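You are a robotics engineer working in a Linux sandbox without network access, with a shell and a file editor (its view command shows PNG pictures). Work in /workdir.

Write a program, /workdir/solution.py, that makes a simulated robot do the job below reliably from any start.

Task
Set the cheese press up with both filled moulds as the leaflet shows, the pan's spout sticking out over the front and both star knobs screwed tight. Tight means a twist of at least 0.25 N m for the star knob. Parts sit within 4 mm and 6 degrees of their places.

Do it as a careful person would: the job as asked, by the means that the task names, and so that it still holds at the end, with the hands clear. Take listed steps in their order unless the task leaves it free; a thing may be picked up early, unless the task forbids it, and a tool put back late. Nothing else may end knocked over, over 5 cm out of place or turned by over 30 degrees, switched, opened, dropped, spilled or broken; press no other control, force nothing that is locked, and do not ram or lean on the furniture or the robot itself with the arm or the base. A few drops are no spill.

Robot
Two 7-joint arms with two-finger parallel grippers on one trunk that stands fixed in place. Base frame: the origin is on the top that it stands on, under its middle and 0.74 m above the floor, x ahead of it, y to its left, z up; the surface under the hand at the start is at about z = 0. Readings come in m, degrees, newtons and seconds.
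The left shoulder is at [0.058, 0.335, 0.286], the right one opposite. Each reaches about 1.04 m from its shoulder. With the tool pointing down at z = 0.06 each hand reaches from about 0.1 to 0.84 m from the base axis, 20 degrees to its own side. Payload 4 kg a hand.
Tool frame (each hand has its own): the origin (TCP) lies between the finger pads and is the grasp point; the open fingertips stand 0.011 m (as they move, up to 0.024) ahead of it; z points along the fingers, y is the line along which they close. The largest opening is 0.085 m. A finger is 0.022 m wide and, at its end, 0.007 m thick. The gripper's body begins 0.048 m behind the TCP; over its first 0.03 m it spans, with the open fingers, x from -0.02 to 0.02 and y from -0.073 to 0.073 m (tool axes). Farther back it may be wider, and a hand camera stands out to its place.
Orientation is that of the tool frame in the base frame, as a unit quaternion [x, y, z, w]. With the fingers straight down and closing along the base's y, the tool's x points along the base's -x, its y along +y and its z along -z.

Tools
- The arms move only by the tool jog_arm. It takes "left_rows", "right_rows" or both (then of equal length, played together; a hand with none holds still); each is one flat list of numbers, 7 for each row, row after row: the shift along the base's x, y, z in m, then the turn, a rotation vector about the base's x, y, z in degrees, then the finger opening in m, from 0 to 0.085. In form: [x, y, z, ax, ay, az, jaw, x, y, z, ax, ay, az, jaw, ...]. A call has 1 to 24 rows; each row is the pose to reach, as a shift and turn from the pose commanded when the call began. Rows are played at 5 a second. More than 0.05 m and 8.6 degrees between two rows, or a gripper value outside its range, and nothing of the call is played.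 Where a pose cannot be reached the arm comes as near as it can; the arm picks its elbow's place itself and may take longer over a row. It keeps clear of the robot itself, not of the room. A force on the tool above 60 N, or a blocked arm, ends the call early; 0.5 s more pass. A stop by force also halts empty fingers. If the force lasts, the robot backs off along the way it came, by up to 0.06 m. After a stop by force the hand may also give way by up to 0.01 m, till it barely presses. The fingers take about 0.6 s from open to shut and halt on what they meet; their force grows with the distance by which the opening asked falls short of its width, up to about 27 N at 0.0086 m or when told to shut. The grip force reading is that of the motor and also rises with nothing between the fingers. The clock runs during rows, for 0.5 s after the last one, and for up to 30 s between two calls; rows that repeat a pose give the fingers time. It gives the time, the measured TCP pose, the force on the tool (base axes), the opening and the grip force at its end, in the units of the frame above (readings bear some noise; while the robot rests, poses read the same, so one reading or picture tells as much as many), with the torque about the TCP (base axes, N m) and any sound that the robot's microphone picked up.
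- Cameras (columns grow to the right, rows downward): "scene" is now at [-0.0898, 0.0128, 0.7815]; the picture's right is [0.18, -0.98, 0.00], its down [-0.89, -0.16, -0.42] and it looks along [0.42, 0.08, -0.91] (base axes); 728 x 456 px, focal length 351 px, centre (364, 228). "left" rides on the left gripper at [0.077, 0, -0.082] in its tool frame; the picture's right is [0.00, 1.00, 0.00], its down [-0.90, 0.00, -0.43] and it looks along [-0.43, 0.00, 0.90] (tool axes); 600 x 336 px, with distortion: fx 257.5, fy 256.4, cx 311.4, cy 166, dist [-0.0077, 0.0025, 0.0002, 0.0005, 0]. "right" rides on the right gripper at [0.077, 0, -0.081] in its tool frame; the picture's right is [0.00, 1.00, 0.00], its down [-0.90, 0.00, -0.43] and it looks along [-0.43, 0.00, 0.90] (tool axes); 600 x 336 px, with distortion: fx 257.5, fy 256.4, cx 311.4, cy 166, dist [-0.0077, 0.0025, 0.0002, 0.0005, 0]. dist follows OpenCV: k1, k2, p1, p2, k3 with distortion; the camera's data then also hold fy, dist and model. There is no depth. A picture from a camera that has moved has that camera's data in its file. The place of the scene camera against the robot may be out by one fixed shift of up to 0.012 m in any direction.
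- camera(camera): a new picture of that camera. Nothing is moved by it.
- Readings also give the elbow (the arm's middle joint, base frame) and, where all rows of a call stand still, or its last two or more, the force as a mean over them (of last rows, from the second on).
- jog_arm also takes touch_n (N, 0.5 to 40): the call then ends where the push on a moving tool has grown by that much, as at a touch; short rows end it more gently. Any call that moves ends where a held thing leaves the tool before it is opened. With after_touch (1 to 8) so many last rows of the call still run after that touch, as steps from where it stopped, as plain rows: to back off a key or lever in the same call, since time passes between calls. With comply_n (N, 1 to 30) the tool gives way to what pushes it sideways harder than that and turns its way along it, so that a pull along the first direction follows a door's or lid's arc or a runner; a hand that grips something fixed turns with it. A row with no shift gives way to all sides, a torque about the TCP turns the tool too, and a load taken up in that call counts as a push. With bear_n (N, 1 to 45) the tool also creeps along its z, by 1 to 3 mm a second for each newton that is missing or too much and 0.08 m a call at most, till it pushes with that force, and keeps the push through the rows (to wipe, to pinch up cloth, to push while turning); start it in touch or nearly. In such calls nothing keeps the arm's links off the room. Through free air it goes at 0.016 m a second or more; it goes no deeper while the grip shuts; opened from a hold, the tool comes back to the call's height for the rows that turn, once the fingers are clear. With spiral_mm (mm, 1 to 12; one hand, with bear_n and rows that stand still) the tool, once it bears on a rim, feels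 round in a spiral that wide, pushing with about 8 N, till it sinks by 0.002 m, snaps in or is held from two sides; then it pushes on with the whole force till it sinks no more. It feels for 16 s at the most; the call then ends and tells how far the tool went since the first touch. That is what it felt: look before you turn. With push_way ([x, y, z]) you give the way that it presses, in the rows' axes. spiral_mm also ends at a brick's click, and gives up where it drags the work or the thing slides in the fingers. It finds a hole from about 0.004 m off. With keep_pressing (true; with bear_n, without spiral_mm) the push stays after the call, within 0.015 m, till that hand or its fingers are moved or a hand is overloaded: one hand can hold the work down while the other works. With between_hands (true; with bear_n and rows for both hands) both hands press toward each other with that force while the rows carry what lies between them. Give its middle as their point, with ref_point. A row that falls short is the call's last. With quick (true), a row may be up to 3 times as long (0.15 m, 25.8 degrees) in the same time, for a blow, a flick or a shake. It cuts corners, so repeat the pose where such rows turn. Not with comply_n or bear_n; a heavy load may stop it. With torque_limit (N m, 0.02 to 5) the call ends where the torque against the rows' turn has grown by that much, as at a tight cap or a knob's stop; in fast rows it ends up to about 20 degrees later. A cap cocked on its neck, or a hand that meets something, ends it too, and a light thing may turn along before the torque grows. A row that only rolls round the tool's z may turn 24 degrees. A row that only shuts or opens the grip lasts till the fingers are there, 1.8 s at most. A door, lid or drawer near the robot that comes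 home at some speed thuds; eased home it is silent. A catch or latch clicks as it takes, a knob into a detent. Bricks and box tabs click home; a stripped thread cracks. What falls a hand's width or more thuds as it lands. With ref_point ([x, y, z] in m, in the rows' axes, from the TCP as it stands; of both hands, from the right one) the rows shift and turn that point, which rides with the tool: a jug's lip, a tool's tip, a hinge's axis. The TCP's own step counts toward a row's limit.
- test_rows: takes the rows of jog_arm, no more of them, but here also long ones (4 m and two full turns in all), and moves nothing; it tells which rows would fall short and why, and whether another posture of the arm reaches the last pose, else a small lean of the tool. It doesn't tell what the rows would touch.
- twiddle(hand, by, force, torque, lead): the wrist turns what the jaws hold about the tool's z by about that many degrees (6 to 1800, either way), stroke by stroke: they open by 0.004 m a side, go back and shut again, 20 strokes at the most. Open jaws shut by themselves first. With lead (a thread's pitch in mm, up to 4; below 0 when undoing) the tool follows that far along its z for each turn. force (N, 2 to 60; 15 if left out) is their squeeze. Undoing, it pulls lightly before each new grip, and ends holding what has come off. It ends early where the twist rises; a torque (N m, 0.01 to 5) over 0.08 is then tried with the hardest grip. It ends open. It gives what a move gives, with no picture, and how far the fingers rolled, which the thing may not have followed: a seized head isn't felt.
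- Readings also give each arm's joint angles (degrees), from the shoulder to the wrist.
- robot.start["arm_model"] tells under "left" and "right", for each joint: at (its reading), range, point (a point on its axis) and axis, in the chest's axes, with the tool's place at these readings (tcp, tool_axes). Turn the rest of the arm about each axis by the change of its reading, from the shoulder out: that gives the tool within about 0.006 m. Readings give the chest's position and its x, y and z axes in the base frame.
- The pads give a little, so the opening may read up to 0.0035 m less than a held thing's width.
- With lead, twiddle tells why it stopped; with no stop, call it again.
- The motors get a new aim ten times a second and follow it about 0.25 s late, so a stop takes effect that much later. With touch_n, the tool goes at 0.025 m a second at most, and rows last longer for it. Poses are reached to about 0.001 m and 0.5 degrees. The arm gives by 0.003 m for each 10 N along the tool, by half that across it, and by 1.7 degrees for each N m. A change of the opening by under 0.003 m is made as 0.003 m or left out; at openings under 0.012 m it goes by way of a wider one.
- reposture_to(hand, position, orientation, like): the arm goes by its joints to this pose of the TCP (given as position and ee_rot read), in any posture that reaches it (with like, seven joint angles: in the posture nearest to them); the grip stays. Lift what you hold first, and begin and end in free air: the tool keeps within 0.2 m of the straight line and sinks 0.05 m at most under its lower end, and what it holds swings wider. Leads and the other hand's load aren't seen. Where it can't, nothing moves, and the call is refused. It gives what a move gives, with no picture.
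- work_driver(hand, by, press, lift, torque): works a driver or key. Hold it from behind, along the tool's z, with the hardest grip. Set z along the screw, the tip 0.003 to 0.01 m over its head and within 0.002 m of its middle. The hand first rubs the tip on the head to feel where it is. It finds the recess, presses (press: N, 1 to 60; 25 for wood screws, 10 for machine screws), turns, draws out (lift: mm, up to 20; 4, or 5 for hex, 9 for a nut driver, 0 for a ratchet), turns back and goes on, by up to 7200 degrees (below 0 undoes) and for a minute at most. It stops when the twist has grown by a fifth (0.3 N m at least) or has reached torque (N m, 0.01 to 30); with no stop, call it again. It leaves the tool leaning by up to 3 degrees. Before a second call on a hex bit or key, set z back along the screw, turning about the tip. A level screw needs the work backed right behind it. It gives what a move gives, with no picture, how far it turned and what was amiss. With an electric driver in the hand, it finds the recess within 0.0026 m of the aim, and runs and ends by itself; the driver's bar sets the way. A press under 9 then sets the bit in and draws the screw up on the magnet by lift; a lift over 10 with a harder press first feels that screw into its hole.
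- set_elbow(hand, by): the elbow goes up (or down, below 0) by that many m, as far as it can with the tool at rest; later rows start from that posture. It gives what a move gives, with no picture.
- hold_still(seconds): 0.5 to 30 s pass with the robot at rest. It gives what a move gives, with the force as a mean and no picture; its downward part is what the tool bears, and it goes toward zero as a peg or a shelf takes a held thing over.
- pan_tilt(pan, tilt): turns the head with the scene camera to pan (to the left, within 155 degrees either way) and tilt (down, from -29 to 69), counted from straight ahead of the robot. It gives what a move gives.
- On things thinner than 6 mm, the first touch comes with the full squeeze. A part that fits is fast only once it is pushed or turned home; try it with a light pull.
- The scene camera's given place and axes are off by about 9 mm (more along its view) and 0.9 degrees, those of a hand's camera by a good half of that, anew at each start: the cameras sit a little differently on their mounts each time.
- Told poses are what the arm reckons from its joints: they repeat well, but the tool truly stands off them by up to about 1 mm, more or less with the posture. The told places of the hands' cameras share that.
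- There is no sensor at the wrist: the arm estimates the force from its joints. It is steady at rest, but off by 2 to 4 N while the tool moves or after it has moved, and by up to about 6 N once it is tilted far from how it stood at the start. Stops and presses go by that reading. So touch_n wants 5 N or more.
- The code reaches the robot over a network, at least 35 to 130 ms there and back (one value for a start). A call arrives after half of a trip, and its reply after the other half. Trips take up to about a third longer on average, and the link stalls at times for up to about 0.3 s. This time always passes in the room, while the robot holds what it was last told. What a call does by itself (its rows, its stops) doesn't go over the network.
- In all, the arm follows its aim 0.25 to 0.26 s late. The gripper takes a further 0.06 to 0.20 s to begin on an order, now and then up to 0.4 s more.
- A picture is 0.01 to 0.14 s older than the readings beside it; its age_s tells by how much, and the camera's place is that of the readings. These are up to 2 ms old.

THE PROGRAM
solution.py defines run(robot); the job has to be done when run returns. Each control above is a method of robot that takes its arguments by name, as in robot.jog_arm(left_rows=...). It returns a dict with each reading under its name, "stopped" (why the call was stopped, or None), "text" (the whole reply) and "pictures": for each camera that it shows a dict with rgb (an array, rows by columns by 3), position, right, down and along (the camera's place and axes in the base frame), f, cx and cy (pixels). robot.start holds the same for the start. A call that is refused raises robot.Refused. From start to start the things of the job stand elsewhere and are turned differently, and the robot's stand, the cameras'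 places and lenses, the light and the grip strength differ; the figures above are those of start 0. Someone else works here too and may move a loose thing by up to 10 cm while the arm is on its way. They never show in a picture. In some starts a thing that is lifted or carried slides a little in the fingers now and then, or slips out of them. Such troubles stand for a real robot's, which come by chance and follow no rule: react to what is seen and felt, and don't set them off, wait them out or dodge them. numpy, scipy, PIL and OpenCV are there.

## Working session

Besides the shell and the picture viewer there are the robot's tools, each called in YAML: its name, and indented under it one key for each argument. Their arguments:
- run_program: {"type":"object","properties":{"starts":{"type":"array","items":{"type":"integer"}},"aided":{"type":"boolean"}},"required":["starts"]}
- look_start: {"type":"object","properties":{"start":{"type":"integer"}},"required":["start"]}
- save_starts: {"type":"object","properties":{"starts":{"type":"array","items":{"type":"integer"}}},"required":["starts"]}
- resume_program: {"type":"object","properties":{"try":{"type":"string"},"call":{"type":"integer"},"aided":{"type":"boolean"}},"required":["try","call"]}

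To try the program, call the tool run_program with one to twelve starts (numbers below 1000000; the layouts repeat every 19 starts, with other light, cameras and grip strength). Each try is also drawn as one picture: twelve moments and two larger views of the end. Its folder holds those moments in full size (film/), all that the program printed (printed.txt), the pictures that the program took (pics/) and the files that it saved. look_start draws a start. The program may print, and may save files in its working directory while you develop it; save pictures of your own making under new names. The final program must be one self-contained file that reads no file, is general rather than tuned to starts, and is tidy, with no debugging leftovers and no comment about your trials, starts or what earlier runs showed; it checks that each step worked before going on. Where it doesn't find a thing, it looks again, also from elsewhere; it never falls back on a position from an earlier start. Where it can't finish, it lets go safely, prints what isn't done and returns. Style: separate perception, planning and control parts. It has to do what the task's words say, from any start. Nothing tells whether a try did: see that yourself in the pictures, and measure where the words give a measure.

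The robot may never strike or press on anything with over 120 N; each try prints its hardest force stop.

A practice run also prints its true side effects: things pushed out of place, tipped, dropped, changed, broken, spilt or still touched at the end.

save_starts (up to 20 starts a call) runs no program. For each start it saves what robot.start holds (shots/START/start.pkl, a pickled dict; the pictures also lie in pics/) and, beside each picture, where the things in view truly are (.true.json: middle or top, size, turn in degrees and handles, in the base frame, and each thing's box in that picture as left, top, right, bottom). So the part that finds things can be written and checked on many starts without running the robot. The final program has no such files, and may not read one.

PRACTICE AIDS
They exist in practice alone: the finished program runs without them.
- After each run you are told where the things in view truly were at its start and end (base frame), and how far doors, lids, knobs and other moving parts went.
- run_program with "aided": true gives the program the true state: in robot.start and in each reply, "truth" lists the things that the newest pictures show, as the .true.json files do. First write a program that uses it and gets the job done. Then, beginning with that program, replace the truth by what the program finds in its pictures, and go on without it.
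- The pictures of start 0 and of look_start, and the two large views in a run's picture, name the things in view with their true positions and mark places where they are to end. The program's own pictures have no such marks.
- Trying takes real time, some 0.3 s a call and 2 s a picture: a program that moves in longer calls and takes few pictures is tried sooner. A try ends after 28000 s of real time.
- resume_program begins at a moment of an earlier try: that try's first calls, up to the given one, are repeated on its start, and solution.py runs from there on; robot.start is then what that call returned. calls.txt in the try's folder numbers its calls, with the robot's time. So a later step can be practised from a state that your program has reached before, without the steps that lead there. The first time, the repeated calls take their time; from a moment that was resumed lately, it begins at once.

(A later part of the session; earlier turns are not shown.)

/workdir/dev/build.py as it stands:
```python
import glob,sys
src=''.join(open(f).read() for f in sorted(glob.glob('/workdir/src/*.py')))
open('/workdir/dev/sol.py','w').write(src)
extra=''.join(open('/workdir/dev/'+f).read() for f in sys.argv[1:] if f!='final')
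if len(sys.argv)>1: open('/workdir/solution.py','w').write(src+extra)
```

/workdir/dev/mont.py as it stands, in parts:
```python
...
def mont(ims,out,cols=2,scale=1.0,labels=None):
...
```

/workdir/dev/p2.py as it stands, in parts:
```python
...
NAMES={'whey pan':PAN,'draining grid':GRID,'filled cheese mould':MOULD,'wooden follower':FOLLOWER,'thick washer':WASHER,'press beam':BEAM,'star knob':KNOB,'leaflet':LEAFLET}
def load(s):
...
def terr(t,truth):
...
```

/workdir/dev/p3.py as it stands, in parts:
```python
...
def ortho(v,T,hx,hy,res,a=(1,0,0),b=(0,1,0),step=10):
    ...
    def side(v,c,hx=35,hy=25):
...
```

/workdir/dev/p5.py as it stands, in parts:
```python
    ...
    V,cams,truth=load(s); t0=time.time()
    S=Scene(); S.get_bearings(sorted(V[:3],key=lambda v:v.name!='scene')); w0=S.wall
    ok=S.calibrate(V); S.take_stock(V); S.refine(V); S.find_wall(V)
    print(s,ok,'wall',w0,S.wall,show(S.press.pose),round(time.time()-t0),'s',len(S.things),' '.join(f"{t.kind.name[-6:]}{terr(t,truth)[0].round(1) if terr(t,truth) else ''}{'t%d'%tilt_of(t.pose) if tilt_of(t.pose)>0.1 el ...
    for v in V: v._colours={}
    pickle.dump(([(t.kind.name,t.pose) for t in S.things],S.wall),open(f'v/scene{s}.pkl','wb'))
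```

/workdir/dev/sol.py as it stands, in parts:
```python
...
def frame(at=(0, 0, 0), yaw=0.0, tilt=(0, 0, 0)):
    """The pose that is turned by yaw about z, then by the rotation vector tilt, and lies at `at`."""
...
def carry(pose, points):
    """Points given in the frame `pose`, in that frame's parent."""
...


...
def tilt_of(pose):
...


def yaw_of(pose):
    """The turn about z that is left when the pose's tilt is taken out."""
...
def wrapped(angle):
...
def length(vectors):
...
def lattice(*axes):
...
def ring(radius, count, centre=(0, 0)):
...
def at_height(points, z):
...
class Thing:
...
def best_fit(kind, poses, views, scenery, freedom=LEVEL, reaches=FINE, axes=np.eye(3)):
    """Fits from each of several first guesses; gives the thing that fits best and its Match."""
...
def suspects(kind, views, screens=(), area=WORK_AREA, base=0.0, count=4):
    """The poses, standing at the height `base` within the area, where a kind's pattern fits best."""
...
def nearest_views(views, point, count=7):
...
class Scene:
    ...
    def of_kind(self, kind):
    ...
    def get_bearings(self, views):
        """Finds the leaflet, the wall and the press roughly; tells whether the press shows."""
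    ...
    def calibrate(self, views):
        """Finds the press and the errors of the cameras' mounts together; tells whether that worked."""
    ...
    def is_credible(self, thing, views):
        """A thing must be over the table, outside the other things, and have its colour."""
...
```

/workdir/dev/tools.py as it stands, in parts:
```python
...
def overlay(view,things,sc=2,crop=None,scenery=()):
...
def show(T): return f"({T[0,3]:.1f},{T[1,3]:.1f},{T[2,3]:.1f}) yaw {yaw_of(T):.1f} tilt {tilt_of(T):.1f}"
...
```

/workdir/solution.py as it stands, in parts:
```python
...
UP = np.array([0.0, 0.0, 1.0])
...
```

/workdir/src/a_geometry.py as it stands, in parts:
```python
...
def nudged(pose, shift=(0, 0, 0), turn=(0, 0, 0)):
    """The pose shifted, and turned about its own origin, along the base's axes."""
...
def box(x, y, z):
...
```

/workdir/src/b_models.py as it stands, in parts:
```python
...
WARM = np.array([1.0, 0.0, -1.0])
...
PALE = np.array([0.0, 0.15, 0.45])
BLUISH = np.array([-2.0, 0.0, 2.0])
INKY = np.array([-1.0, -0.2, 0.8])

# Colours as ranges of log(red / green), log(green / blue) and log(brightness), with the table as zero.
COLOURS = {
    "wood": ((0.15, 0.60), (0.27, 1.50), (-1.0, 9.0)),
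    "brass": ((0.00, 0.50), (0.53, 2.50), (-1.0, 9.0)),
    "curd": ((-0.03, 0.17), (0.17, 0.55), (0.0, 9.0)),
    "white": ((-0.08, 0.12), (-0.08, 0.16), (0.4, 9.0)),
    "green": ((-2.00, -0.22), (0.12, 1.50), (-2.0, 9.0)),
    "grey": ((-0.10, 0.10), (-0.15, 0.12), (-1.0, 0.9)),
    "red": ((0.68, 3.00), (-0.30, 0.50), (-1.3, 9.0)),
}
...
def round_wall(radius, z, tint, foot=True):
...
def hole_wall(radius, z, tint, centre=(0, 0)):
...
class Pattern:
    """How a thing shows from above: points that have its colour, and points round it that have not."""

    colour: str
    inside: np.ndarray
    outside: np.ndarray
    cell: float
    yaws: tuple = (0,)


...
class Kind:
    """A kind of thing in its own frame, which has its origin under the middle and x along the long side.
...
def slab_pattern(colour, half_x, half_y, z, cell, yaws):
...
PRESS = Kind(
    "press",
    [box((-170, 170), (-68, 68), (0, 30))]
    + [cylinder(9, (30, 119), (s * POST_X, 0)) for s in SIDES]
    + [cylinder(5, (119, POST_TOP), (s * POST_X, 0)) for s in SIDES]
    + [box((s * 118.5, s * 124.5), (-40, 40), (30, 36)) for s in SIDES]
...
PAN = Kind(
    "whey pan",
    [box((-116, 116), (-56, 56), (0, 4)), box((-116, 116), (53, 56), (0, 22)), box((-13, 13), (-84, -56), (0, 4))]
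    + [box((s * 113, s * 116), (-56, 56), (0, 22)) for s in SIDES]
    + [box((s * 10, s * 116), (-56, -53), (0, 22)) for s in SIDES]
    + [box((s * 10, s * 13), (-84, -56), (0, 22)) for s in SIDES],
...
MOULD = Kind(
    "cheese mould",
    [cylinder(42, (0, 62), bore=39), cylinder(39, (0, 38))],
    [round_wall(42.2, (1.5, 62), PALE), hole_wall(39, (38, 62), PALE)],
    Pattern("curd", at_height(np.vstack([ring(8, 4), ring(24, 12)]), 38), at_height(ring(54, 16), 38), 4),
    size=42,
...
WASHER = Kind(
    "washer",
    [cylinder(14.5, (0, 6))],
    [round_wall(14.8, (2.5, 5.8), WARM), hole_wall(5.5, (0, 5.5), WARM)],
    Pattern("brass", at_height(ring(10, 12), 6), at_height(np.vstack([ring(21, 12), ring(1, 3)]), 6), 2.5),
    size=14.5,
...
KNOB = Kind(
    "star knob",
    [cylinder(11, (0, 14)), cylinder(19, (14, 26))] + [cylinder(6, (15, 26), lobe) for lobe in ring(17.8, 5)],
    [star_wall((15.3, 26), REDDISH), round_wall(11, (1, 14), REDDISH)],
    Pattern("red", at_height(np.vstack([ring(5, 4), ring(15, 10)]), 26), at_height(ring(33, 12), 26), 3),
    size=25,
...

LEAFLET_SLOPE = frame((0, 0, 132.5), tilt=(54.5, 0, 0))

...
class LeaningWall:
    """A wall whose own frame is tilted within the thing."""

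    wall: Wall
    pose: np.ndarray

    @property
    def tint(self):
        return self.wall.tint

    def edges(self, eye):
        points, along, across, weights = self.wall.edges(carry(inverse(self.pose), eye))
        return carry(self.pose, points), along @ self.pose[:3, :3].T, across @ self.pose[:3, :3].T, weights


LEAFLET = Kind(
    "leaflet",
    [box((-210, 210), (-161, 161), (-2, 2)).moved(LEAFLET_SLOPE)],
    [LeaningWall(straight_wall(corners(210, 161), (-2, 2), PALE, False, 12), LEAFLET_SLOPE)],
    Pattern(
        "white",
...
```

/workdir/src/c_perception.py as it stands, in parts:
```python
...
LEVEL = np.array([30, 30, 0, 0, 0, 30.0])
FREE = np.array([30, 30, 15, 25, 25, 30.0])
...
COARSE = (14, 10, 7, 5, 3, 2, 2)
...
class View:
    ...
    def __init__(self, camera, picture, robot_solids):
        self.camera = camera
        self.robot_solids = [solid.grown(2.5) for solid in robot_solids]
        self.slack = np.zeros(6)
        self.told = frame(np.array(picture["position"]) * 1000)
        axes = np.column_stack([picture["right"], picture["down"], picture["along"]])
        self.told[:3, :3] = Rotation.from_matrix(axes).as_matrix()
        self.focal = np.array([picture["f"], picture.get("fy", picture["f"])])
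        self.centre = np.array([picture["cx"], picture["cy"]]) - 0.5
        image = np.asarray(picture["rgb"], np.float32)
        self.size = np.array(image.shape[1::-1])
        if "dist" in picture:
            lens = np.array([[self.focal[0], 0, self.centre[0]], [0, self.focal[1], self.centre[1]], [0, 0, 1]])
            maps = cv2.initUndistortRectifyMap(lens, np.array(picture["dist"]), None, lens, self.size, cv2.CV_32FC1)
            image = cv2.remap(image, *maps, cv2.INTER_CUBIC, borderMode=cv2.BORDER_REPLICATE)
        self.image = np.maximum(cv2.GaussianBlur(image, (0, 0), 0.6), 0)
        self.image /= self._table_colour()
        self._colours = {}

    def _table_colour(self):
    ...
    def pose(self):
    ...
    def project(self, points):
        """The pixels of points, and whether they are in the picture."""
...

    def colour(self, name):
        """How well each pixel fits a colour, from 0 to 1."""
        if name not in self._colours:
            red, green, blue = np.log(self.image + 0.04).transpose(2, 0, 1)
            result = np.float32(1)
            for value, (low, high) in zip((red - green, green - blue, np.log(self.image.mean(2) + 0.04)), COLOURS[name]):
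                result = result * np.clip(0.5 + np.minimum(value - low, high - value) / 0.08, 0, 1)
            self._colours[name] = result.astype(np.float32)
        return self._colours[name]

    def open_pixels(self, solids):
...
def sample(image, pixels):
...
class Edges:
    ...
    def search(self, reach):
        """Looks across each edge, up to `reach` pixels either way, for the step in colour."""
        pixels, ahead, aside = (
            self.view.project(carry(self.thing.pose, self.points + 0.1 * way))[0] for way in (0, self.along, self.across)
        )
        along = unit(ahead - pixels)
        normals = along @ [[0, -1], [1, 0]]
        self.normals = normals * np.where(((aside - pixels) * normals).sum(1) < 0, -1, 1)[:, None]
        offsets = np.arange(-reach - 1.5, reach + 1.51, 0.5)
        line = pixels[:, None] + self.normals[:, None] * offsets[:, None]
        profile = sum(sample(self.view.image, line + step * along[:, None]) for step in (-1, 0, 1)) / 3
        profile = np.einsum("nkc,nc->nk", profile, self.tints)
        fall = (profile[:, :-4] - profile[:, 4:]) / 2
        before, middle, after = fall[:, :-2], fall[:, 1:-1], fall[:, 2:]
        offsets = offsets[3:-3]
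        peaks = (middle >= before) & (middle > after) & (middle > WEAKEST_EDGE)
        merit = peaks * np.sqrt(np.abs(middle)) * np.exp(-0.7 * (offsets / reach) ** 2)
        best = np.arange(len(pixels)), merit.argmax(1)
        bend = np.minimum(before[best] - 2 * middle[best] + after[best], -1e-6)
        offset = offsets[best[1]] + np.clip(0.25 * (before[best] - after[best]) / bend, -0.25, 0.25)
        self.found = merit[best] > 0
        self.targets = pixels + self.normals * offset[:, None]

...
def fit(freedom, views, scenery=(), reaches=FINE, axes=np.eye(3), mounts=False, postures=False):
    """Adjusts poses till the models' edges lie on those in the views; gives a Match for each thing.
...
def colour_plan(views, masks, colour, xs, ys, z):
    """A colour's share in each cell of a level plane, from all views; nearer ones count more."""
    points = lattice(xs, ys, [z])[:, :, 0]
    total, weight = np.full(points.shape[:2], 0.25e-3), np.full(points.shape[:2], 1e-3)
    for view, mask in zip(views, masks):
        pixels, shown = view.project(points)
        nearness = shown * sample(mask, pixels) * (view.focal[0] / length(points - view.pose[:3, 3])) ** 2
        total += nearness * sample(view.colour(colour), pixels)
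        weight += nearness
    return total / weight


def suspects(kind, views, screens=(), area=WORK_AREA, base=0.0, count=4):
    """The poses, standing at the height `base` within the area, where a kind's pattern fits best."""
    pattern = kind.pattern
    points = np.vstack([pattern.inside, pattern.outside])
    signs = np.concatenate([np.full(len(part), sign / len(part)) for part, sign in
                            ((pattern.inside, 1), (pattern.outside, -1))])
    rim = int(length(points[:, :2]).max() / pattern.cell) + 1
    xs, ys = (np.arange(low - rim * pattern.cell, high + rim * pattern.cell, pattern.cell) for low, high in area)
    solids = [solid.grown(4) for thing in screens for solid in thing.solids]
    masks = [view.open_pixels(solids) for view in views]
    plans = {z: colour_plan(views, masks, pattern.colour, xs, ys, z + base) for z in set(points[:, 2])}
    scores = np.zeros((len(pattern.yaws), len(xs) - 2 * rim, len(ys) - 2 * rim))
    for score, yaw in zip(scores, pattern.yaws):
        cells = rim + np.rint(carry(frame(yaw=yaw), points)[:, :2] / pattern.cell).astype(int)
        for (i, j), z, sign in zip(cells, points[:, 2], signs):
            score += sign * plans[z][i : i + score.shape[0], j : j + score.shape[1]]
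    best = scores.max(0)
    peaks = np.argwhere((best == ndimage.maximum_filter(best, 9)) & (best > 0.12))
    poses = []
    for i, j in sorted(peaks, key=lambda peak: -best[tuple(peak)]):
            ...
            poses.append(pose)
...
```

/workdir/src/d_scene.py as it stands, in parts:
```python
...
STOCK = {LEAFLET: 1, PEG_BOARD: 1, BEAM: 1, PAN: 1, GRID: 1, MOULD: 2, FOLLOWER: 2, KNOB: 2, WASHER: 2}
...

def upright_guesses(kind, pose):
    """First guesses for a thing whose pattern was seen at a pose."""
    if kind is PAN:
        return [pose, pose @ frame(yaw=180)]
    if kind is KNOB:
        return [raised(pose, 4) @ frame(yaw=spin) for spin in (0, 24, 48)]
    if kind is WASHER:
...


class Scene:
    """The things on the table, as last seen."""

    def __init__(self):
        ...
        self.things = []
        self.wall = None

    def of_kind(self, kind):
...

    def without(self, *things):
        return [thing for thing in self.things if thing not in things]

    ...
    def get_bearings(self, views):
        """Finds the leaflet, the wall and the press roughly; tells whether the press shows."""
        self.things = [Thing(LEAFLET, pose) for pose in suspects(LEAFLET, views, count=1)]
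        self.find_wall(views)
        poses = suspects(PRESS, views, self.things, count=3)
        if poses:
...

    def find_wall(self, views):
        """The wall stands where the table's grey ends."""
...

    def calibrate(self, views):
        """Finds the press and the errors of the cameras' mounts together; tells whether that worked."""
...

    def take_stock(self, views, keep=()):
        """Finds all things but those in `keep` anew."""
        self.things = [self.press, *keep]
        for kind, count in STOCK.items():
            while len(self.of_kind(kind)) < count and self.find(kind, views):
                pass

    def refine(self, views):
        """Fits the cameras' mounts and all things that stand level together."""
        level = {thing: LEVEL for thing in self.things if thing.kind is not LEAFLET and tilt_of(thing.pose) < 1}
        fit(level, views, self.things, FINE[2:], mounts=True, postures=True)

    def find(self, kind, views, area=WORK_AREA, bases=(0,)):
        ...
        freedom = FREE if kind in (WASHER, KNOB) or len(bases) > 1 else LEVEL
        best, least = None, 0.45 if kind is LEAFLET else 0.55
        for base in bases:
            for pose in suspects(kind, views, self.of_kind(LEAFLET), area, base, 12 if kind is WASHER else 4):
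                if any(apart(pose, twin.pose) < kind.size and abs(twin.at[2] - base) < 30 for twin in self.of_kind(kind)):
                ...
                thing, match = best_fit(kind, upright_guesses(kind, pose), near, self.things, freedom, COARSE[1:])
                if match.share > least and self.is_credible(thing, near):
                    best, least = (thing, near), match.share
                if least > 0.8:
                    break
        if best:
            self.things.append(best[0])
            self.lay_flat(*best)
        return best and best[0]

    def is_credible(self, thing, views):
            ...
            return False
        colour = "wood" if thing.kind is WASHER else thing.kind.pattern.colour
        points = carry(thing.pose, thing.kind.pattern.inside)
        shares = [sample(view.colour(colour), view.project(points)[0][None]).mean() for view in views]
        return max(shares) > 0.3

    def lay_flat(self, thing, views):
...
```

View /workdir/v/a.png

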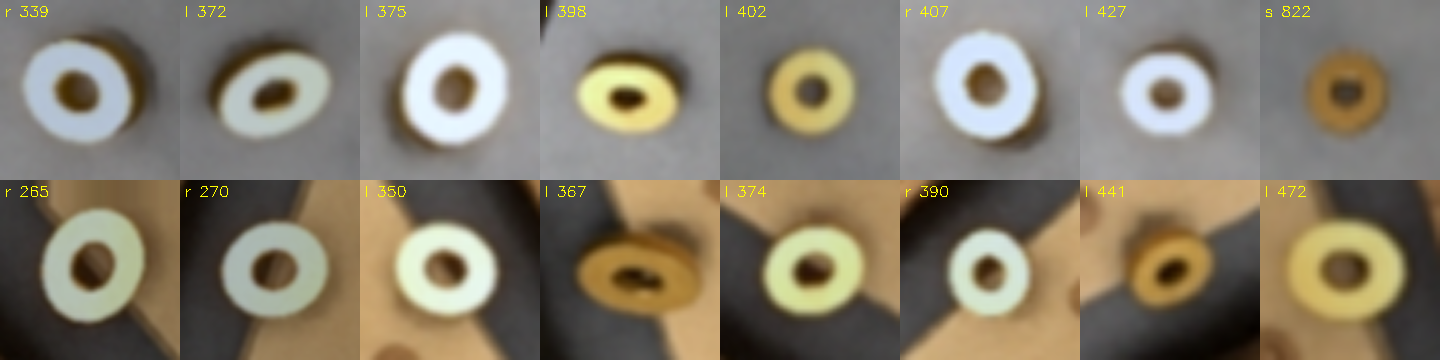

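```bash
cd /workdir && python - <<'E'
import re
def sub(f,a,b,n=1):
    s=open(f).read(); assert s.count(a)>=1,(f,a); open(f,'w').write(s.replace(a,b) if n==0 else s.replace(a,b,n))
B,C,D='src/b_models.py','src/c_perception.py','src/d_scene.py'
sub(B,'''BLUISH = np.array([-2.0, 0.0, 2.0])
INKY = np.array([-1.0, -0.2, 0.8])
''','''INKY = np.array([-1.0, -0.2, 0.8])
# Polished metal may be lighter or darker in any of them.
SHINY = np.zeros(3)
''')
sub(B,'''    "grey": ((-0.10, 0.10), (-0.15, 0.12), (-1.0, 0.9)),
''','''    "glare": ((-0.30, 0.14), (-0.30, 0.60), (0.55, 9.0)),
''')
sub(B,'''    colour: str
    inside''','''    colours: str
    inside''')
sub(B,'''points that have its colour, and''','''points that have one of its colours, and''')
sub(B,'''    Pattern("curd", at_height(np.vstack([ring(8, 4), ring(24, 12)]), 38), at_height(ring(54, 16), 38), 4),''',
'''    Pattern("curd white", at_height(np.vstack([ring(12, 4), ring(34, 16)]), 62), at_height(ring(54, 20), 62), 4),''')
sub(B,'''    [round_wall(14.8, (2.5, 5.8), WARM), hole_wall(5.5, (0, 5.5), WARM)],
    Pattern("brass", at_height''','''    [round_wall(14.8, (2.5, 5.8), SHINY, foot=False), hole_wall(5.5, (0, 5.5), SHINY)],
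    Pattern("brass glare", at_height''')
sub(C,'''    def colour(self, name):
        """How well each pixel fits a colour, from 0 to 1."""
        if name not in self._colours:
            red, green, blue = np.log(self.image + 0.04).transpose(2, 0, 1)
            result = np.float32(1)
            for value, (low, high) in zip((red - green, green - blue, np.log(self.image.mean(2) + 0.04)), COLOURS[name]):
                result = result * np.clip(0.5 + np.minimum(value - low, high - value) / 0.08, 0, 1)
            self._colours[name] = result.astype(np.float32)
        return self._colours[name]
''','''    def colour(self, names):
        """How well each pixel fits one of the named colours, from 0 to 1."""
        red, green, blue = np.log(self.image + 0.04).transpose(2, 0, 1)
        values = red - green, green - blue, np.log(self.image.mean(2) + 0.04)
        total = 0
        for name in names.split():
            fits = [0.5 + np.minimum(value - low, high - value) / 0.08 for value, (low, high) in zip(values, COLOURS[name])]
            total += np.clip(fits, 0, 1).prod(0)
        return np.minimum(total, 1).astype(np.float32)

    def colour_share(self, names, points):
        """The share of the points that has one of the named colours."""
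        return sample(self.colour(names), self.project(points)[0][None]).mean()
''')
sub(C,'''        self._colours = {}
''','')
sub(C,'''        profile = np.einsum("nkc,nc->nk", profile, self.tints)
        fall = (profile[:, :-4] - profile[:, 4:]) / 2
''','''        change = (profile[:, :-4] - profile[:, 4:]) / 2
        fall = np.where(self.tints.any(1)[:, None], np.einsum("nkc,nc->nk", change, self.tints), length(change) / 4)
''')
sub(C,"pattern.colour,","pattern.colours,")
s=open(D).read()
a=s.index("    def find_wall"); b=s.index("    def calibrate")
s=s[:a]+s[b:]
s=s.replace("        self.find_wall(views)\n","").replace("        self.wall = None\n","").replace("Finds the leaflet, the wall and the press","Finds the leaflet and the press")
s=s.replace('''        colour = "wood" if thing.kind is WASHER else thing.kind.pattern.colour
        points = carry(thing.pose, thing.kind.pattern.inside)
        shares = [sample(view.colour(colour), view.project(points)[0][None]).mean() for view in views]
        return max(shares) > 0.3
''','''        points = carry(thing.pose, thing.kind.pattern.inside)
        return max(view.colour_share(thing.kind.pattern.colours, points) for view in views) > 0.3
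''')
s=s.replace('''def upright_guesses(kind, pose):
    """First guesses for a thing whose pattern was seen at a pose."""
    if kind is PAN:
        return [pose, pose @ frame(yaw=180)]
''','''def upright_guesses(kind, pose):
    """First guesses for a thing whose pattern was seen at a pose."""
''')
s=s.replace('''        if best:
            self.things.append(best[0])
''','''        if best:
            if kind is PAN:
                face_spout(*best)
            self.things.append(best[0])
''')
s=s.replace('''class Scene:''','''def face_spout(pan, views):
    """Turns a pan's pose by half a turn if the spout shows on its other side."""
    spout = lattice([-5, 0, 5], [-64, -71, -78], [6]).reshape(-1, 3)
    poses = [pan.pose, pan.pose @ frame(yaw=180)]
    pan.pose = max(poses, key=lambda pose: sum(view.colour_share("white glare", carry(pose, spout)) for view in views))


class Scene:''')
open(D,'w').write(s)
sub('dev/p5.py','; w0=S.wall',''); sub('dev/p5.py','; S.find_wall(V)',''); sub('dev/p5.py',"'wall',w0,S.wall,",''); sub('dev/p5.py',"    for v in V: v._colours={}\n",''); sub('dev/p5.py',",S.wall),",",0),")
sub('dev/p5.py',"{'t%d'%tilt_of(t.pose)","{' y%d'%wrapped(yaw_of(t.pose)-terr(t,truth)[1]['yaw']) if t.kind is PAN else ''}{'t%d'%tilt_of(t.pose)")
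E
python dev/build.py && (python dev/p5.py 1 3 4 10 > v/o1.txt & python dev/p5.py 12 2 8 9 > v/o2.txt; wait; cat v/o1.txt v/o2.txt)
```

```text
1 True (315.3,-50.5,0.0) yaw -89.9 tilt 0.0 34 s 14 press eaflet[-0.4  1.4  0. ]  board beam[0.6 0.2 0. ] ey pan[ 0.8 -0.5  0. ] y0 g grid[0.2 0.1 0. ]  mould[ 0.3 -1.2  0. ]  mould[ 0.1 -1.2  0. ] llower[ 1.2 -1.2  0. ] llower[ 1.  -1.2  0. ] r knob[ 0.4 -0.4  0. ] r knob[0.3 0.  0. ] washer[0.9 0.3 0. ] washer[ 1.1 -1.   0. ]
3 True (315.2,249.7,0.0) yaw -90.0 tilt 0.0 32 s 12 press eaflet[-0.8  2.9  0. ]  board beam[1.5 0.5 0. ] ey pan[0.1 0.1 0. ] y0 g grid[0.6 0.6 0. ]  mould[-0.2 -1.4  0. ] llower[ 1.4 -1.6  0. ] llower[ 0.5 -0.5  0. ] r knob[ 0.4 -0.3  0. ] r knob[-0.5 -0.4  0. ] washer[0.4 0.1 0. ]
4 True (315.4,-50.0,0.0) yaw -90.0 tilt 0.0 33 s 14 press eaflet[ 0.2 -0.3  0. ]  board beam[ 1.4 -0.2  0. ] ey pan[1.7 0.7 0. ] y0 g grid[1.2 0.3 0. ]  mould[-0.3 -0.5  0. ]  mould[-0.   0.1  0. ] llower[ 0.9 -0.9  0. ] llower[ 0.2 -0.2  0. ] r knob[-0.   0.2  0. ] r knob[ 0.3 -1.   0. ] washer[-0.1 -0.3  0. ] washer[ 1.  -0.1  0. ]
10 True (314.7,-150.2,0.0) yaw -90.0 tilt 0.0 38 s 14 press eaflet[-0.6 -0.1  0. ]  board beam[0.7 0.4 0. ] ey pan[-0.3  0.4  0. ] y0 g grid[0.1 0.2 0. ]  mould[ 0.  -1.4  0. ]  mould[-0.9 -0.5  0. ] llower[ 0.1 -1.   0. ] llower[ 0.6 -0.6  0. ] r knob[-0.2 -0.2  0. ] r knob[-0.6 -0.4  0. ] washer[ 0.1 -0.3  0. ] washer[ 275.  -353.9   -2.4]t65
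12 True (315.6,150.2,0.0) yaw -90.0 tilt 0.0 32 s 14 press eaflet[ 1.6 -4.5  0. ]  board beam[1.5 0.7 0. ] ey pan[1.  0.8 0. ] y0 g grid[0.7 0.5 0. ]  mould[0.7 0.1 0. ]  mould[-0.4 -0.8  0. ] llower[ 0.9 -1.   0. ] llower[ 0.5 -1.   0. ] r knob[0.3 0.1 0. ] r knob[ 1.1 -0.3  0. ] washer[ 0.8 -0.1  1.3]t30 washer[-0.3  0.6  0. ]
2 True (314.7,50.4,0.0) yaw -90.0 tilt 0.0 32 s 14 press eaflet[-1.  -2.2  0. ]  board beam[0.5 0.7 0. ] ey pan[-0.3  0.8  0. ] y0 g grid[-0.1  1.2  0. ]  mould[-0.7  0.1  0. ]  mould[0.2 0.3 0. ] llower[0.3 0.5 0. ] llower[ 0.8 -0.4  0. ] r knob[-0.7  0.9  0. ] r knob[-0.9  0.3  0. ] washer[-0.5  0.1  0. ] washer[-0.2  0.1  0.7]t22
8 True (315.3,-149.5,0.0) yaw -90.1 tilt 0.0 33 s 14 press eaflet[-0.3 -3.2  0. ]  board beam[2.2 1.  0. ] ey pan[1.3 1.6 0. ] y0 g grid[1.1 1.1 0. ]  mould[-0.2  0.   0. ]  mould[-0.1  0.2  0. ] llower[ 0.1 -0.   0. ] llower[0.7 0.2 0. ] r knob[-0.3  0.3  0. ] r knob[0.  0.2 0. ] washer[-0.   0.8  0. ] washer[0.5 0.6 0. ]
9 True (264.9,200.0,0.0) yaw -90.0 tilt 0.0 32 s 14 press eaflet[-1.1 -2.3  0. ]  board beam[0.8 0.7 0. ] ey pan[-0.4  0.1  0. ] y0 g grid[-0.1  0.1  0. ]  mould[-0.7 -0.7  0. ]  mould[-0.5 -0.8  0. ] llower[-0.1 -0.9  0. ] llower[ 0.2 -1.   0. ] r knob[-0.5  0.2  0. ] r knob[-0.4 -0.6  0. ] washer[-0. -0.  0.] washer[ 0.7 -0.3  0. ]
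```

```bash
cd /workdir && cat > dev/p7.py <<'E'
from p2 import *
# candidates of one kind in a survey, with the saved scene as scenery
s=int(sys.argv[1]); K=eval(sys.argv[2])
V,cams,truth=load(s)
S=Scene(); S.get_bearings(sorted(V[:3],key=lambda v:v.name!='scene')); S.calibrate(V)
KN={k.name:k for k in (*STOCK,PRESS)}
S.things=[Thing(KN[n],p) for n,p in pickle.load(open(f'v/scene{s}.pkl','rb'))[0] if KN[n] is not K]
print([x['centre'] for x in truth if NAMES.get(x['name']) is K])
ims=[]
for pose in suspects(K,V,S.of_kind(LEAFLET),count=14 if K is WASHER else 5):
    near=nearest_views(V,pose[:3,3]+UP*K.height/2)
    t,m=best_fit(K,upright_guesses(K,pose),near,S.things,FREE if K in(WASHER,KNOB) else LEVEL,COARSE[1:])
    print(pose[:3,3],show(t.pose),round(m.share,2),round(m.expected),len(near),S.is_credible(t,near),terr(t,truth)[0].round())
for x in truth:
    if NAMES.get(x['name']) is K:
        c=np.array(x['centre'])*1000; t=Thing(K,frame((*c[:2],x['foot_top_z'][0]*1000))); near=nearest_views(V,c)
        m=fit({t:LEVEL},near,S.things)[t]; print('true',show(t.pose),m.share,m.expected)
        for v in near[:6]:
            im=overlay(v,[t],3,14,S.things); ims.append(cv2.resize(im,(250,250)))
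mont(ims,'v/a.png',6)
E
python dev/p7.py 3 MOULD; cp v/a.png v/b1.png; python dev/p7.py 3 WASHER;  cp v/a.png v/b2.png; python dev/p7.py 10 WASHER; python dev/mont.py v/a.png 1 1 v/b1.png v/b2.png v/a.png
```

```text
[[0.151, 0.027, 0.031], [0.289, -0.101, 0.031]]
[280. -96.   0.] (288.4,-102.1,0.0) yaw 0.0 tilt 0.0 0.88 728 7 True [-1. -1.  0.]
[ 140. -588.    0.] (139.9,-582.1,0.0) yaw 0.0 tilt 0.0 0.24 126 1 True [-149. -481.    0.]
[336. 688.   0.] (342.3,689.5,0.0) yaw 0.0 tilt 0.0 0.04 234 3 False [191. 662.   0.]
[252. 624.   0.] (255.4,623.9,0.0) yaw 0.0 tilt 0.0 0.13 147 2 True [104. 597.   0.]
[  68. -516.    0.] (73.4,-512.8,0.0) yaw 0.0 tilt 0.0 0.13 126 1 True [-216. -412.    0.]
true (150.7,26.6,0.0) yaw 0.0 tilt 0.0 0.8004596740493105 711.9
true (288.4,-102.1,0.0) yaw 0.0 tilt 0.0 0.8829584185412405 727.5000000000001
[[0.696, 0.356, 0.003], [0.457, 0.279, 0.003]]
[457.5 280.    0. ] (457.8,278.9,-0.5) yaw 1.6 tilt 1.9 0.98 251 7 True [ 1. -0. -0.]
[697.5 355.    0. ] (699.2,352.6,-5.1) yaw -11.5 tilt 54.1 0.48 226 7 False [ 4. -1. -6.]
[ 237.5 -622.5    0. ] (232.3,-629.9,8.0) yaw -0.4 tilt 66.6 0.48 35 1 True [-225. -912.    6.]
[ 307.5 -657.5    0. ] (306.5,-645.0,-1.3) yaw -20.7 tilt 70.6 0.78 35 1 False [-151. -927.   -3.]
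[ 460. -665.    0.] (455.5,-641.6,5.7) yaw 37.1 tilt 67.4 0.81 35 1 False [  -1. -923.    4.]
[ 275.  -662.5    0. ] (271.8,-664.0,5.1) yaw 5.3 tilt 52.6 0.29 36 1 False [-185. -941.    4.]
[192.5 690.    0. ] (214.0,682.9,4.4) yaw 14.7 tilt 65.3 0.66 12 1 False [-246.  405.    3.]
[232.5 692.5   0. ] (227.5,694.8,1.3) yaw 4.6 tilt 23.2 0.38 13 2 False [-228.  416.    1.]
[ 185.  -522.5    0. ] (185.0,-522.5,0.0) yaw 0.0 tilt 0.0 0.0 55 2 True [-272. -802.    0.]
[ 452.5 -622.5    0. ] (456.6,-626.7,9.1) yaw 38.1 tilt 69.0 0.81 35 2 False [  -0. -908.    7.]
[ 157.5 -462.5    0. ] (172.5,-447.7,5.1) yaw -3.4 tilt 91.8 0.69 35 1 False [-285. -730.    2.]
[ 442.5 -657.5    0. ] (438.8,-649.0,5.1) yaw -3.2 tilt 98.5 0.55 35 1 False [ -15. -929.    2.]
[ 422.5 -660.     0. ] (421.2,-641.9,4.9) yaw 6.7 tilt 66.2 0.81 35 1 False [ -36. -924.    3.]
[ 120.  -447.5    0. ] (124.6,-450.7,12.8) yaw -1.0 tilt 89.9 0.41 57 2 True [-329. -730.   10.]
true (697.4,356.1,0.0) yaw 0.0 tilt 0.0 0.5255382017729001 230.89999999999992
true (457.6,278.8,0.0) yaw 0.0 tilt 0.0 0.9765533411488863 249.89999999999992
[[0.433, -0.259, 0.011], [0.466, -0.088, 0.003]]
[465. -90.   0.] (466.3,-88.3,0.8) yaw -0.8 tilt 2.4 0.98 258 7 True [ 0. -0.  1.]
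[ 435. -260.    0.] (433.6,-259.1,8.4) yaw 0.7 tilt 3.3 0.77 248 7 True [ 0. -0.  0.]
[102.5  85.    0. ] (102.5,86.2,9.0) yaw -0.5 tilt 47.1 0.45 102 6 True [-366.  174.    8.]
[777.5 582.5   0. ] (759.4,591.3,5.1) yaw -14.9 tilt 89.7 0.86 35 1 False [295. 677.   2.]
[  55.  -582.5    0. ] (62.3,-579.4,7.8) yaw 0.6 tilt 0.6 0.01 90 3 True [-371. -320.   -0.]
[ 75. 425.   0.] (75.0,425.0,0.0) yaw 0.0 tilt 0.0 0.0 35 1 True [-391.  513.    0.]
[112.5 487.5   0. ] (113.9,503.2,5.1) yaw 9.5 tilt 88.7 0.81 35 1 False [-352.  588.    2.]
[ 710. -630.    0.] (707.3,-610.2,7.3) yaw -30.0 tilt 65.2 0.79 90 4 True [ 275. -354.   -2.]
[ 50. 485.   0.] (55.9,491.9,5.1) yaw 1.1 tilt 91.2 0.72 35 1 False [-409.  583.    2.]
[160.  177.5   0. ] (144.7,181.8,-2.1) yaw 5.5 tilt 42.8 0.73 56 7 False [-323.  270.   -3.]
[125.  80.   0.] (107.1,90.0,1.3) yaw -0.7 tilt 27.4 0.24 113 7 False [-359.  179.    1.]
[135. -20.   0.] (120.4,-19.7,-0.7) yaw 6.4 tilt 52.6 0.52 85 7 False [-348.   68.   -2.]
[ 310.  -647.5    0. ] (313.3,-637.2,5.4) yaw -0.3 tilt 25.7 0.06 32 3 True [-120. -377.   -3.]
[195. -25.   0.] (201.0,-32.3,-1.1) yaw -8.0 tilt 29.2 0.51 6 7 False [-264.   57.   -1.]
true (433.4,-259.3,8.0) yaw 0.0 tilt 0.0 0.7470771628994545 250.59999999999997
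true (466.4,-88.3,0.0) yaw 0.0 tilt 0.0 0.9651118695487296 257.69999999999993
```

View /workdir/v/a.png

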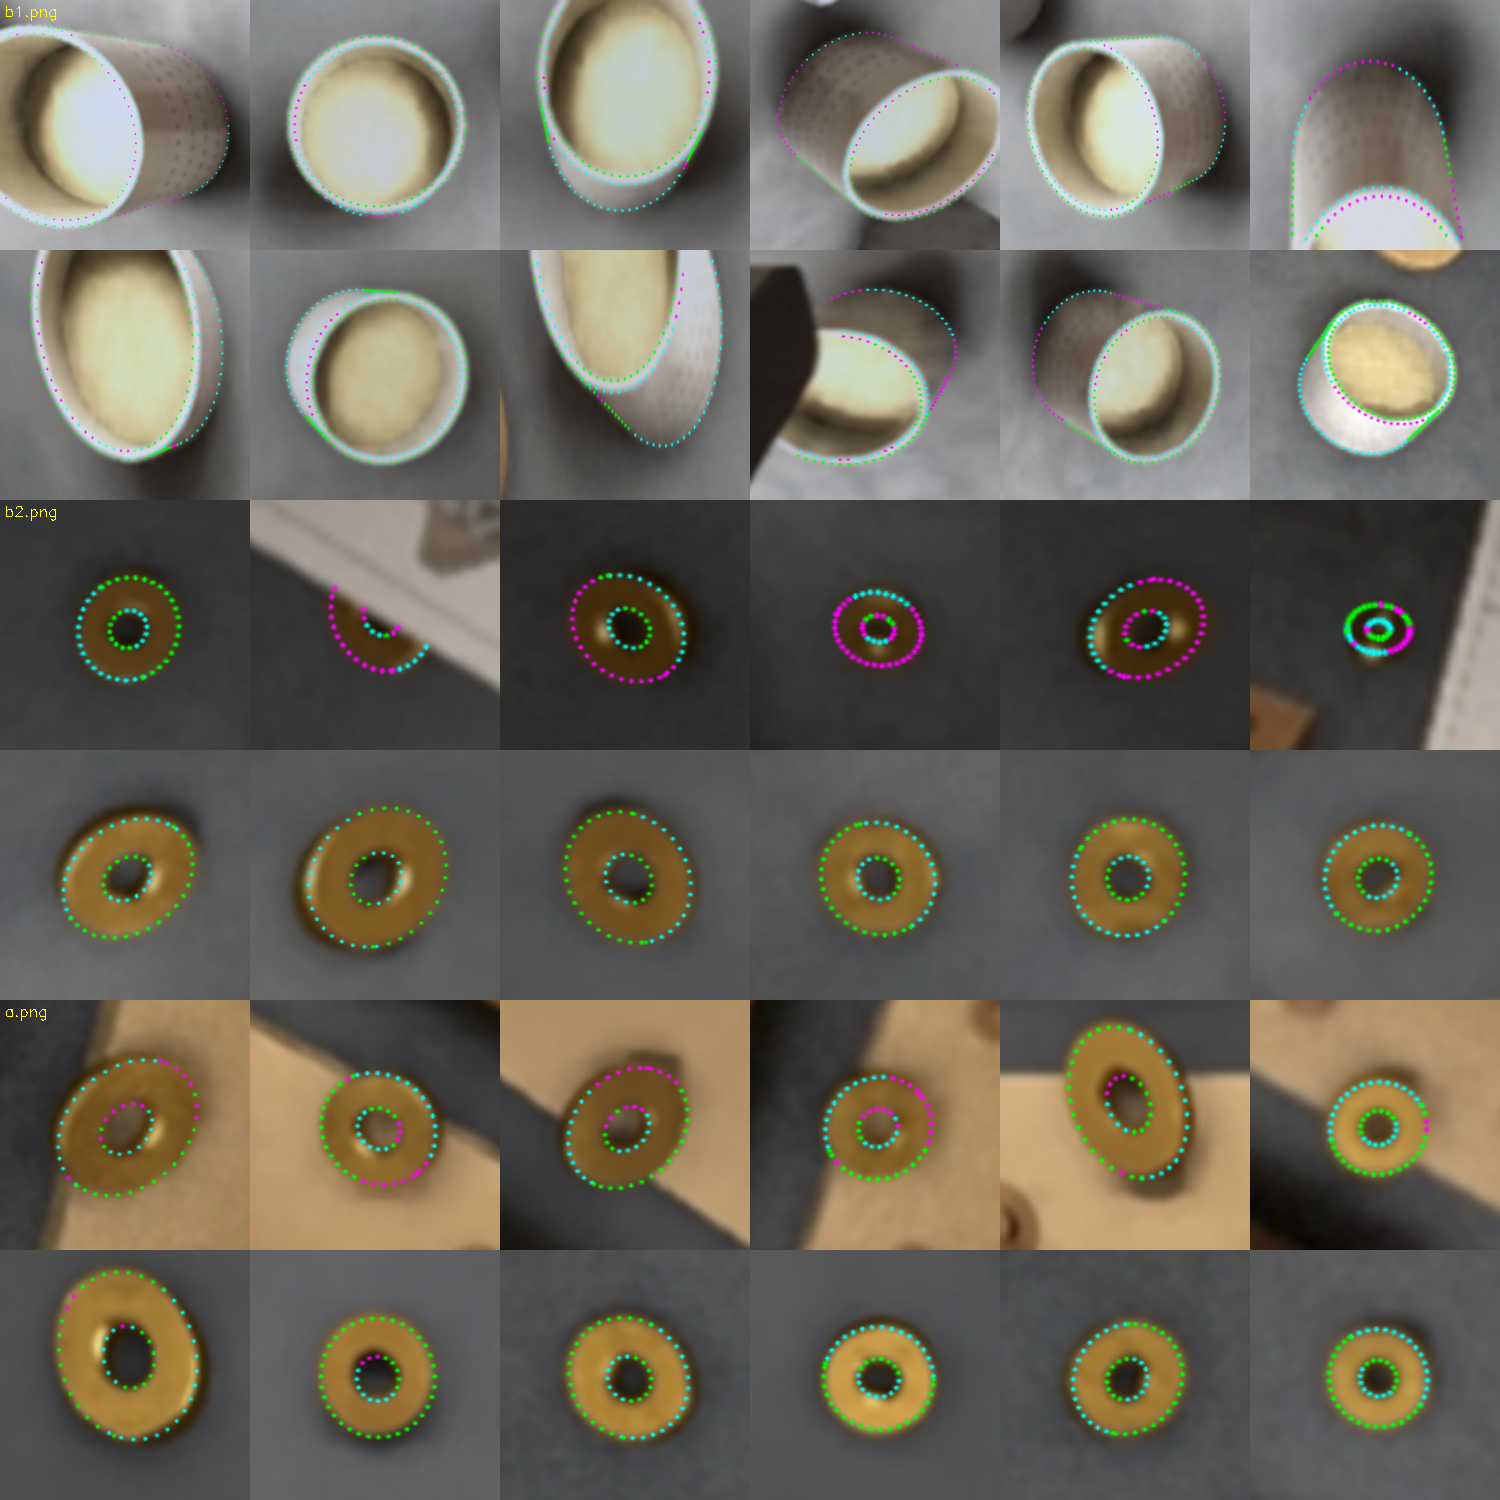

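```bash
cd /workdir && cat > /tmp/b.py <<'E'
import sys; sys.path.insert(0,'/workdir/dev')
from p3 import *
V,cams,truth=load(10)
c=np.array([700,-650,30.]); ims=[]
for v in nearest_views(V,c,3):
    ims.append(ortho(v,frame(c),130,130,0.6,step=20))
    px=v.project(c)[0]; 
    l=np.log(v.image+.04); m=(l[...,1]-l[...,2]>0.8)&(l[...,0]-l[...,1]<0.2)&(l[...,0]-l[...,1]>-0.1)
    print(v.name,v.pose[:3,3],m.sum(),np.percentile((l[...,0]-l[...,1])[m],[10,50,90]),np.percentile((l[...,1]-l[...,2])[m],[10,50,90]))
mont(ims,'v/a.png',3)
E
python /tmp/b.py
```

```text
right [ 602.3 -458.9  427.9] 1085 [0.17 0.18 0.19] [0.82 0.88 0.97]
right [ 306.9 -495.1  484.2] 635 [0.16 0.18 0.2 ] [0.82 0.88 0.95]
scene [-90.6 -23.3 782.9] 288 [0.18 0.19 0.2 ] [0.82 0.88 0.93]
```

View /workdir/v/a.png

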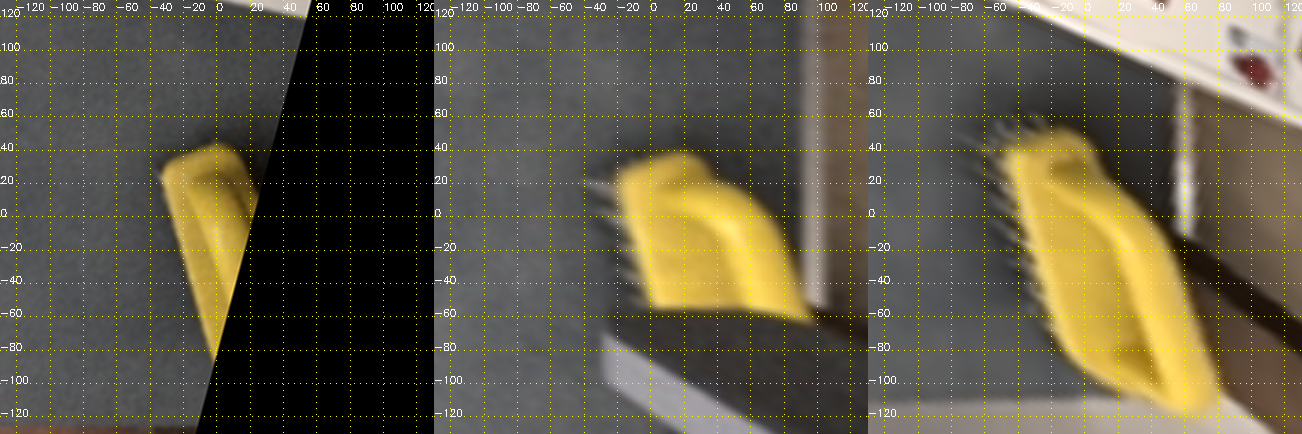

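```bash
cd /workdir && cat > dev/ed.py <<'E'
A,B,C,D,E_,G,H=['/workdir/src/'+f for f in('a_geometry.py','b_models.py','c_perception.py','d_scene.py','e_planning.py','g_control.py','h_job.py')]
def sub(f,a,b):
    s=open(f).read(); assert s.count(a)==1,(f,a,s.count(a)); open(f,'w').write(s.replace(a,b))
def between(f,a,b,new):
    s=open(f).read(); i=s.index(a); j=s.index(b,i+1) if b else len(s); open(f,'w').write(s[:i]+new+s[j:])
E
python - <<'E'
import sys; sys.path.insert(0,'dev')
from ed import *
sub(B,'''    "red": (''','''    "yellow": ((0.05, 0.30), (0.70, 1.40), (-0.5, 9.0)),
    "red": (''')
sub(B,'''    Pattern("curd white", at_height(np.vstack([ring(12, 4), ring(34, 16)]), 62), at_height(ring(54, 20), 62), 4),''',
'''    Pattern("curd", at_height(np.vstack([ring(8, 4), ring(26, 12)]), 46), at_height(ring(56, 16), 46), 4),''')
sub(B,'''LEAFLET_SLOPE = frame''','''BRUSH = Kind(
    "brush",
    [box((-90, 90), (-45, 45), (0, 90))],
    [],
    slab_pattern("yellow", 68, 24, 42, 8, range(0, 180, 10)),
    size=100,
    height=90,
)

LEAFLET_SLOPE = frame''')
sub(C,'''        change = (profile[:, :-4] - profile[:, 4:]) / 2
''','''        change = (profile[:, :-4] - profile[:, 4:]) / 2 / np.clip(profile.mean((1, 2)), 0.45, 1)[:, None, None]
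''')
sub(C,'''        nearness = shown * sample(mask, pixels) * (view.focal[0] / length(points - view.pose[:3, 3])) ** 2
''','''        distance = np.maximum(length(points - view.pose[:3, 3]), 400)
        nearness = shown * sample(mask, pixels) * (view.focal[0] / distance) ** 2
''')
sub(C,"base=0.0, count=4):","base=0.0, count=4, least=0.12):")
sub(C,"(best > 0.12)","(best > least)")
sub(D,'''        self.things = [self.press, *keep]
''','''        self.things = [self.press, *keep]
        if not self.of_kind(BRUSH):
            self.things += [Thing(BRUSH, pose) for pose in suspects(BRUSH, views, count=1, least=0.4)]
''')
sub(D,"if thing.kind is not LEAFLET and tilt_of","if thing not in self.screens and tilt_of")
sub(D,"suspects(kind, views, self.of_kind(LEAFLET), area","suspects(kind, views, self.screens, area")
sub(D,'''    def without(self''','''    @property
    def screens(self):
        """The things whose colours would mislead a search."""
        return self.of_kind(LEAFLET) + self.of_kind(BRUSH)

    def without(self''')
sub(D,'''                if match.share > least and self.is_credible(thing, near):
                    best, least = (thing, near), match.share
''','''                merit = match.share - tilt_of(thing.pose) / 200
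                if merit > least and self.is_credible(thing, near):
                    best, least = (thing, near), merit
''')
sub(D,"0.45 if kind is LEAFLET else 0.55","0.45 if kind is LEAFLET else 0.5")
sub(D,'''    if kind is KNOB:
        return''','''    if kind is MOULD:
        return [pose] + [nudged(pose, (*shift, 0)) for shift in ring(20, 4)]
    if kind is KNOB:
        return''')
sub('dev/p7.py','(*STOCK,PRESS)','(*STOCK,PRESS,BRUSH)'); sub('dev/p7.py','S.of_kind(LEAFLET)','S.screens')
sub('dev/p5.py',"if terr(t,truth) else ''","if terr(t,truth) else (t.at-S.press.at).round()")
E
python dev/build.py && (python dev/p5.py 1 3 4 10 > v/o1.txt & python dev/p5.py 12 2 8 9 > v/o2.txt; wait; cat v/o1.txt v/o2.txt)
```

```text
1 True (315.4,-50.5,0.0) yaw -89.9 tilt 0.0 38 s 15 press[0. 0. 0.] brush[ 401. -517.    0.] eaflet[-0.4  1.4  0. ]  board[ 176. -110.    0.] beam[0.6 0.2 0. ] ey pan[ 0.8 -0.5  0. ] y0 g grid[0.2 0.1 0. ]  mould[ 0.1 -1.2  0. ]  mould[ 0.3 -1.3  0. ] llower[ 1.  -1.2  0. ] llower[ 1.2 -1.2  0. ] r knob[ 0.4 -0.4  0. ] r knob[0.3 0.  0. ] washer[0.9 0.3 0. ] washer[ 1.2 -1.   0. ]
3 True (315.1,249.7,0.0) yaw -90.0 tilt 0.0 38 s 15 press[0. 0. 0.] brush[ 401. -530.    0.] eaflet[-0.1 -4.8  0. ]  board[ 176. -110.    0.] beam[1.5 0.4 0. ] ey pan[0.1 0.1 0. ] y0 g grid[0.6 0.6 0. ]  mould[-0.2 -1.3  0. ]  mould[-0.3 -0.5  0. ] llower[ 1.3 -1.6  0. ] llower[ 0.4 -0.5  0. ] r knob[ 0.3 -0.3  0. ] r knob[-0.6 -0.4  0. ] washer[0.4 0.1 0. ] washer[1.3 0.7 0. ]
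4 True (315.4,-50.0,0.0) yaw -90.0 tilt 0.0 35 s 15 press[0. 0. 0.] brush[ 401. -526.    0.] eaflet[ 0.2 -0.2  0. ]  board[ 175. -110.    0.] beam[ 1.4 -0.2  0. ] ey pan[1.7 0.7 0. ] y0 g grid[1.2 0.3 0. ]  mould[-0.   0.1  0. ]  mould[-0.3 -0.5  0. ] llower[ 0.9 -0.9  0. ] llower[ 0.2 -0.2  0. ] r knob[-0.   0.2  0. ] r knob[ 0.3 -1.   0. ] washer[-0.1 -0.3  0. ] washer[ 1.  -0.1  0. ]
10 True (314.7,-150.2,0.0) yaw -90.0 tilt 0.0 41 s 15 press[0. 0. 0.] brush[ 417. -546.    0.] eaflet[-0.6 -0.1  0. ]  board[ 176. -110.    0.] beam[0.7 0.4 0. ] ey pan[-0.3  0.4  0. ] y0 g grid[0.1 0.2 0. ]  mould[ 0.  -1.4  0. ]  mould[-0.9 -0.5  0. ] llower[ 0.1 -1.   0. ] llower[ 0.6 -0.6  0. ] r knob[-0.2 -0.2  0. ] r knob[-0.6 -0.4  0. ] washer[ 0.1 -0.3  0. ] washer[ 0.4 -0.2  0. ]
12 True (315.6,150.2,0.0) yaw -90.0 tilt 0.0 38 s 15 press[0. 0. 0.] brush[ 400. -542.    0.] eaflet[ 1.6 -4.5  0. ]  board[ 176. -110.    0.] beam[1.5 0.7 0. ] ey pan[1.  0.8 0. ] y0 g grid[0.7 0.5 0. ]  mould[0.7 0.1 0. ]  mould[-0.4 -0.8  0. ] llower[ 0.9 -1.   0. ] llower[ 0.5 -1.   0. ] r knob[0.3 0.1 0. ] r knob[ 1.1 -0.3  0. ] washer[ 0.8 -0.1  1.3]t30 washer[-0.3  0.6  0. ]
2 True (314.7,50.4,0.0) yaw -90.0 tilt 0.0 37 s 15 press[0. 0. 0.] brush[ 401. -538.    0.] eaflet[-1.  -2.2  0. ]  board[ 176. -110.    0.] beam[0.5 0.7 0. ] ey pan[-0.3  0.8  0. ] y0 g grid[-0.1  1.2  0. ]  mould[0.2 0.2 0. ]  mould[-0.7  0.1  0. ] llower[0.4 0.5 0. ] llower[ 0.8 -0.4  0. ] r knob[-0.7  0.9  0. ] r knob[-0.9  0.3  0. ] washer[-0.5  0.1  0. ] washer[-0.2  0.1  0.7]t22
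8 True (315.3,-149.5,0.0) yaw -90.1 tilt 0.0 36 s 15 press[0. 0. 0.] brush[ 401. -523.    0.] eaflet[-0.3 -3.2  0. ]  board[ 175. -110.    0.] beam[2.2 1.  0. ] ey pan[1.3 1.6 0. ] y0 g grid[1.1 1.1 0. ]  mould[-0.2  0.   0. ]  mould[-0.1  0.2  0. ] llower[ 0.1 -0.   0. ] llower[0.7 0.2 0. ] r knob[-0.3  0.3  0. ] r knob[0.  0.2 0. ] washer[-0.   0.8  0. ] washer[0.5 0.6 0. ]
9 True (264.9,200.0,0.0) yaw -90.0 tilt 0.0 36 s 15 press[0. 0. 0.] brush[ 395. -520.    0.] eaflet[-1.1 -2.3  0. ]  board[ 176. -110.    0.] beam[0.8 0.7 0. ] ey pan[-0.4  0.1  0. ] y0 g grid[-0.1  0.1  0. ]  mould[-0.7 -0.7  0. ]  mould[-0.5 -0.8  0. ] llower[-0.1 -0.9  0. ] llower[ 0.2 -1.   0. ] r knob[-0.5  0.2  0. ] r knob[-0.4 -0.5  0. ] washer[-0. -0.  0.] washer[ 0.7 -0.3  0. ]
```

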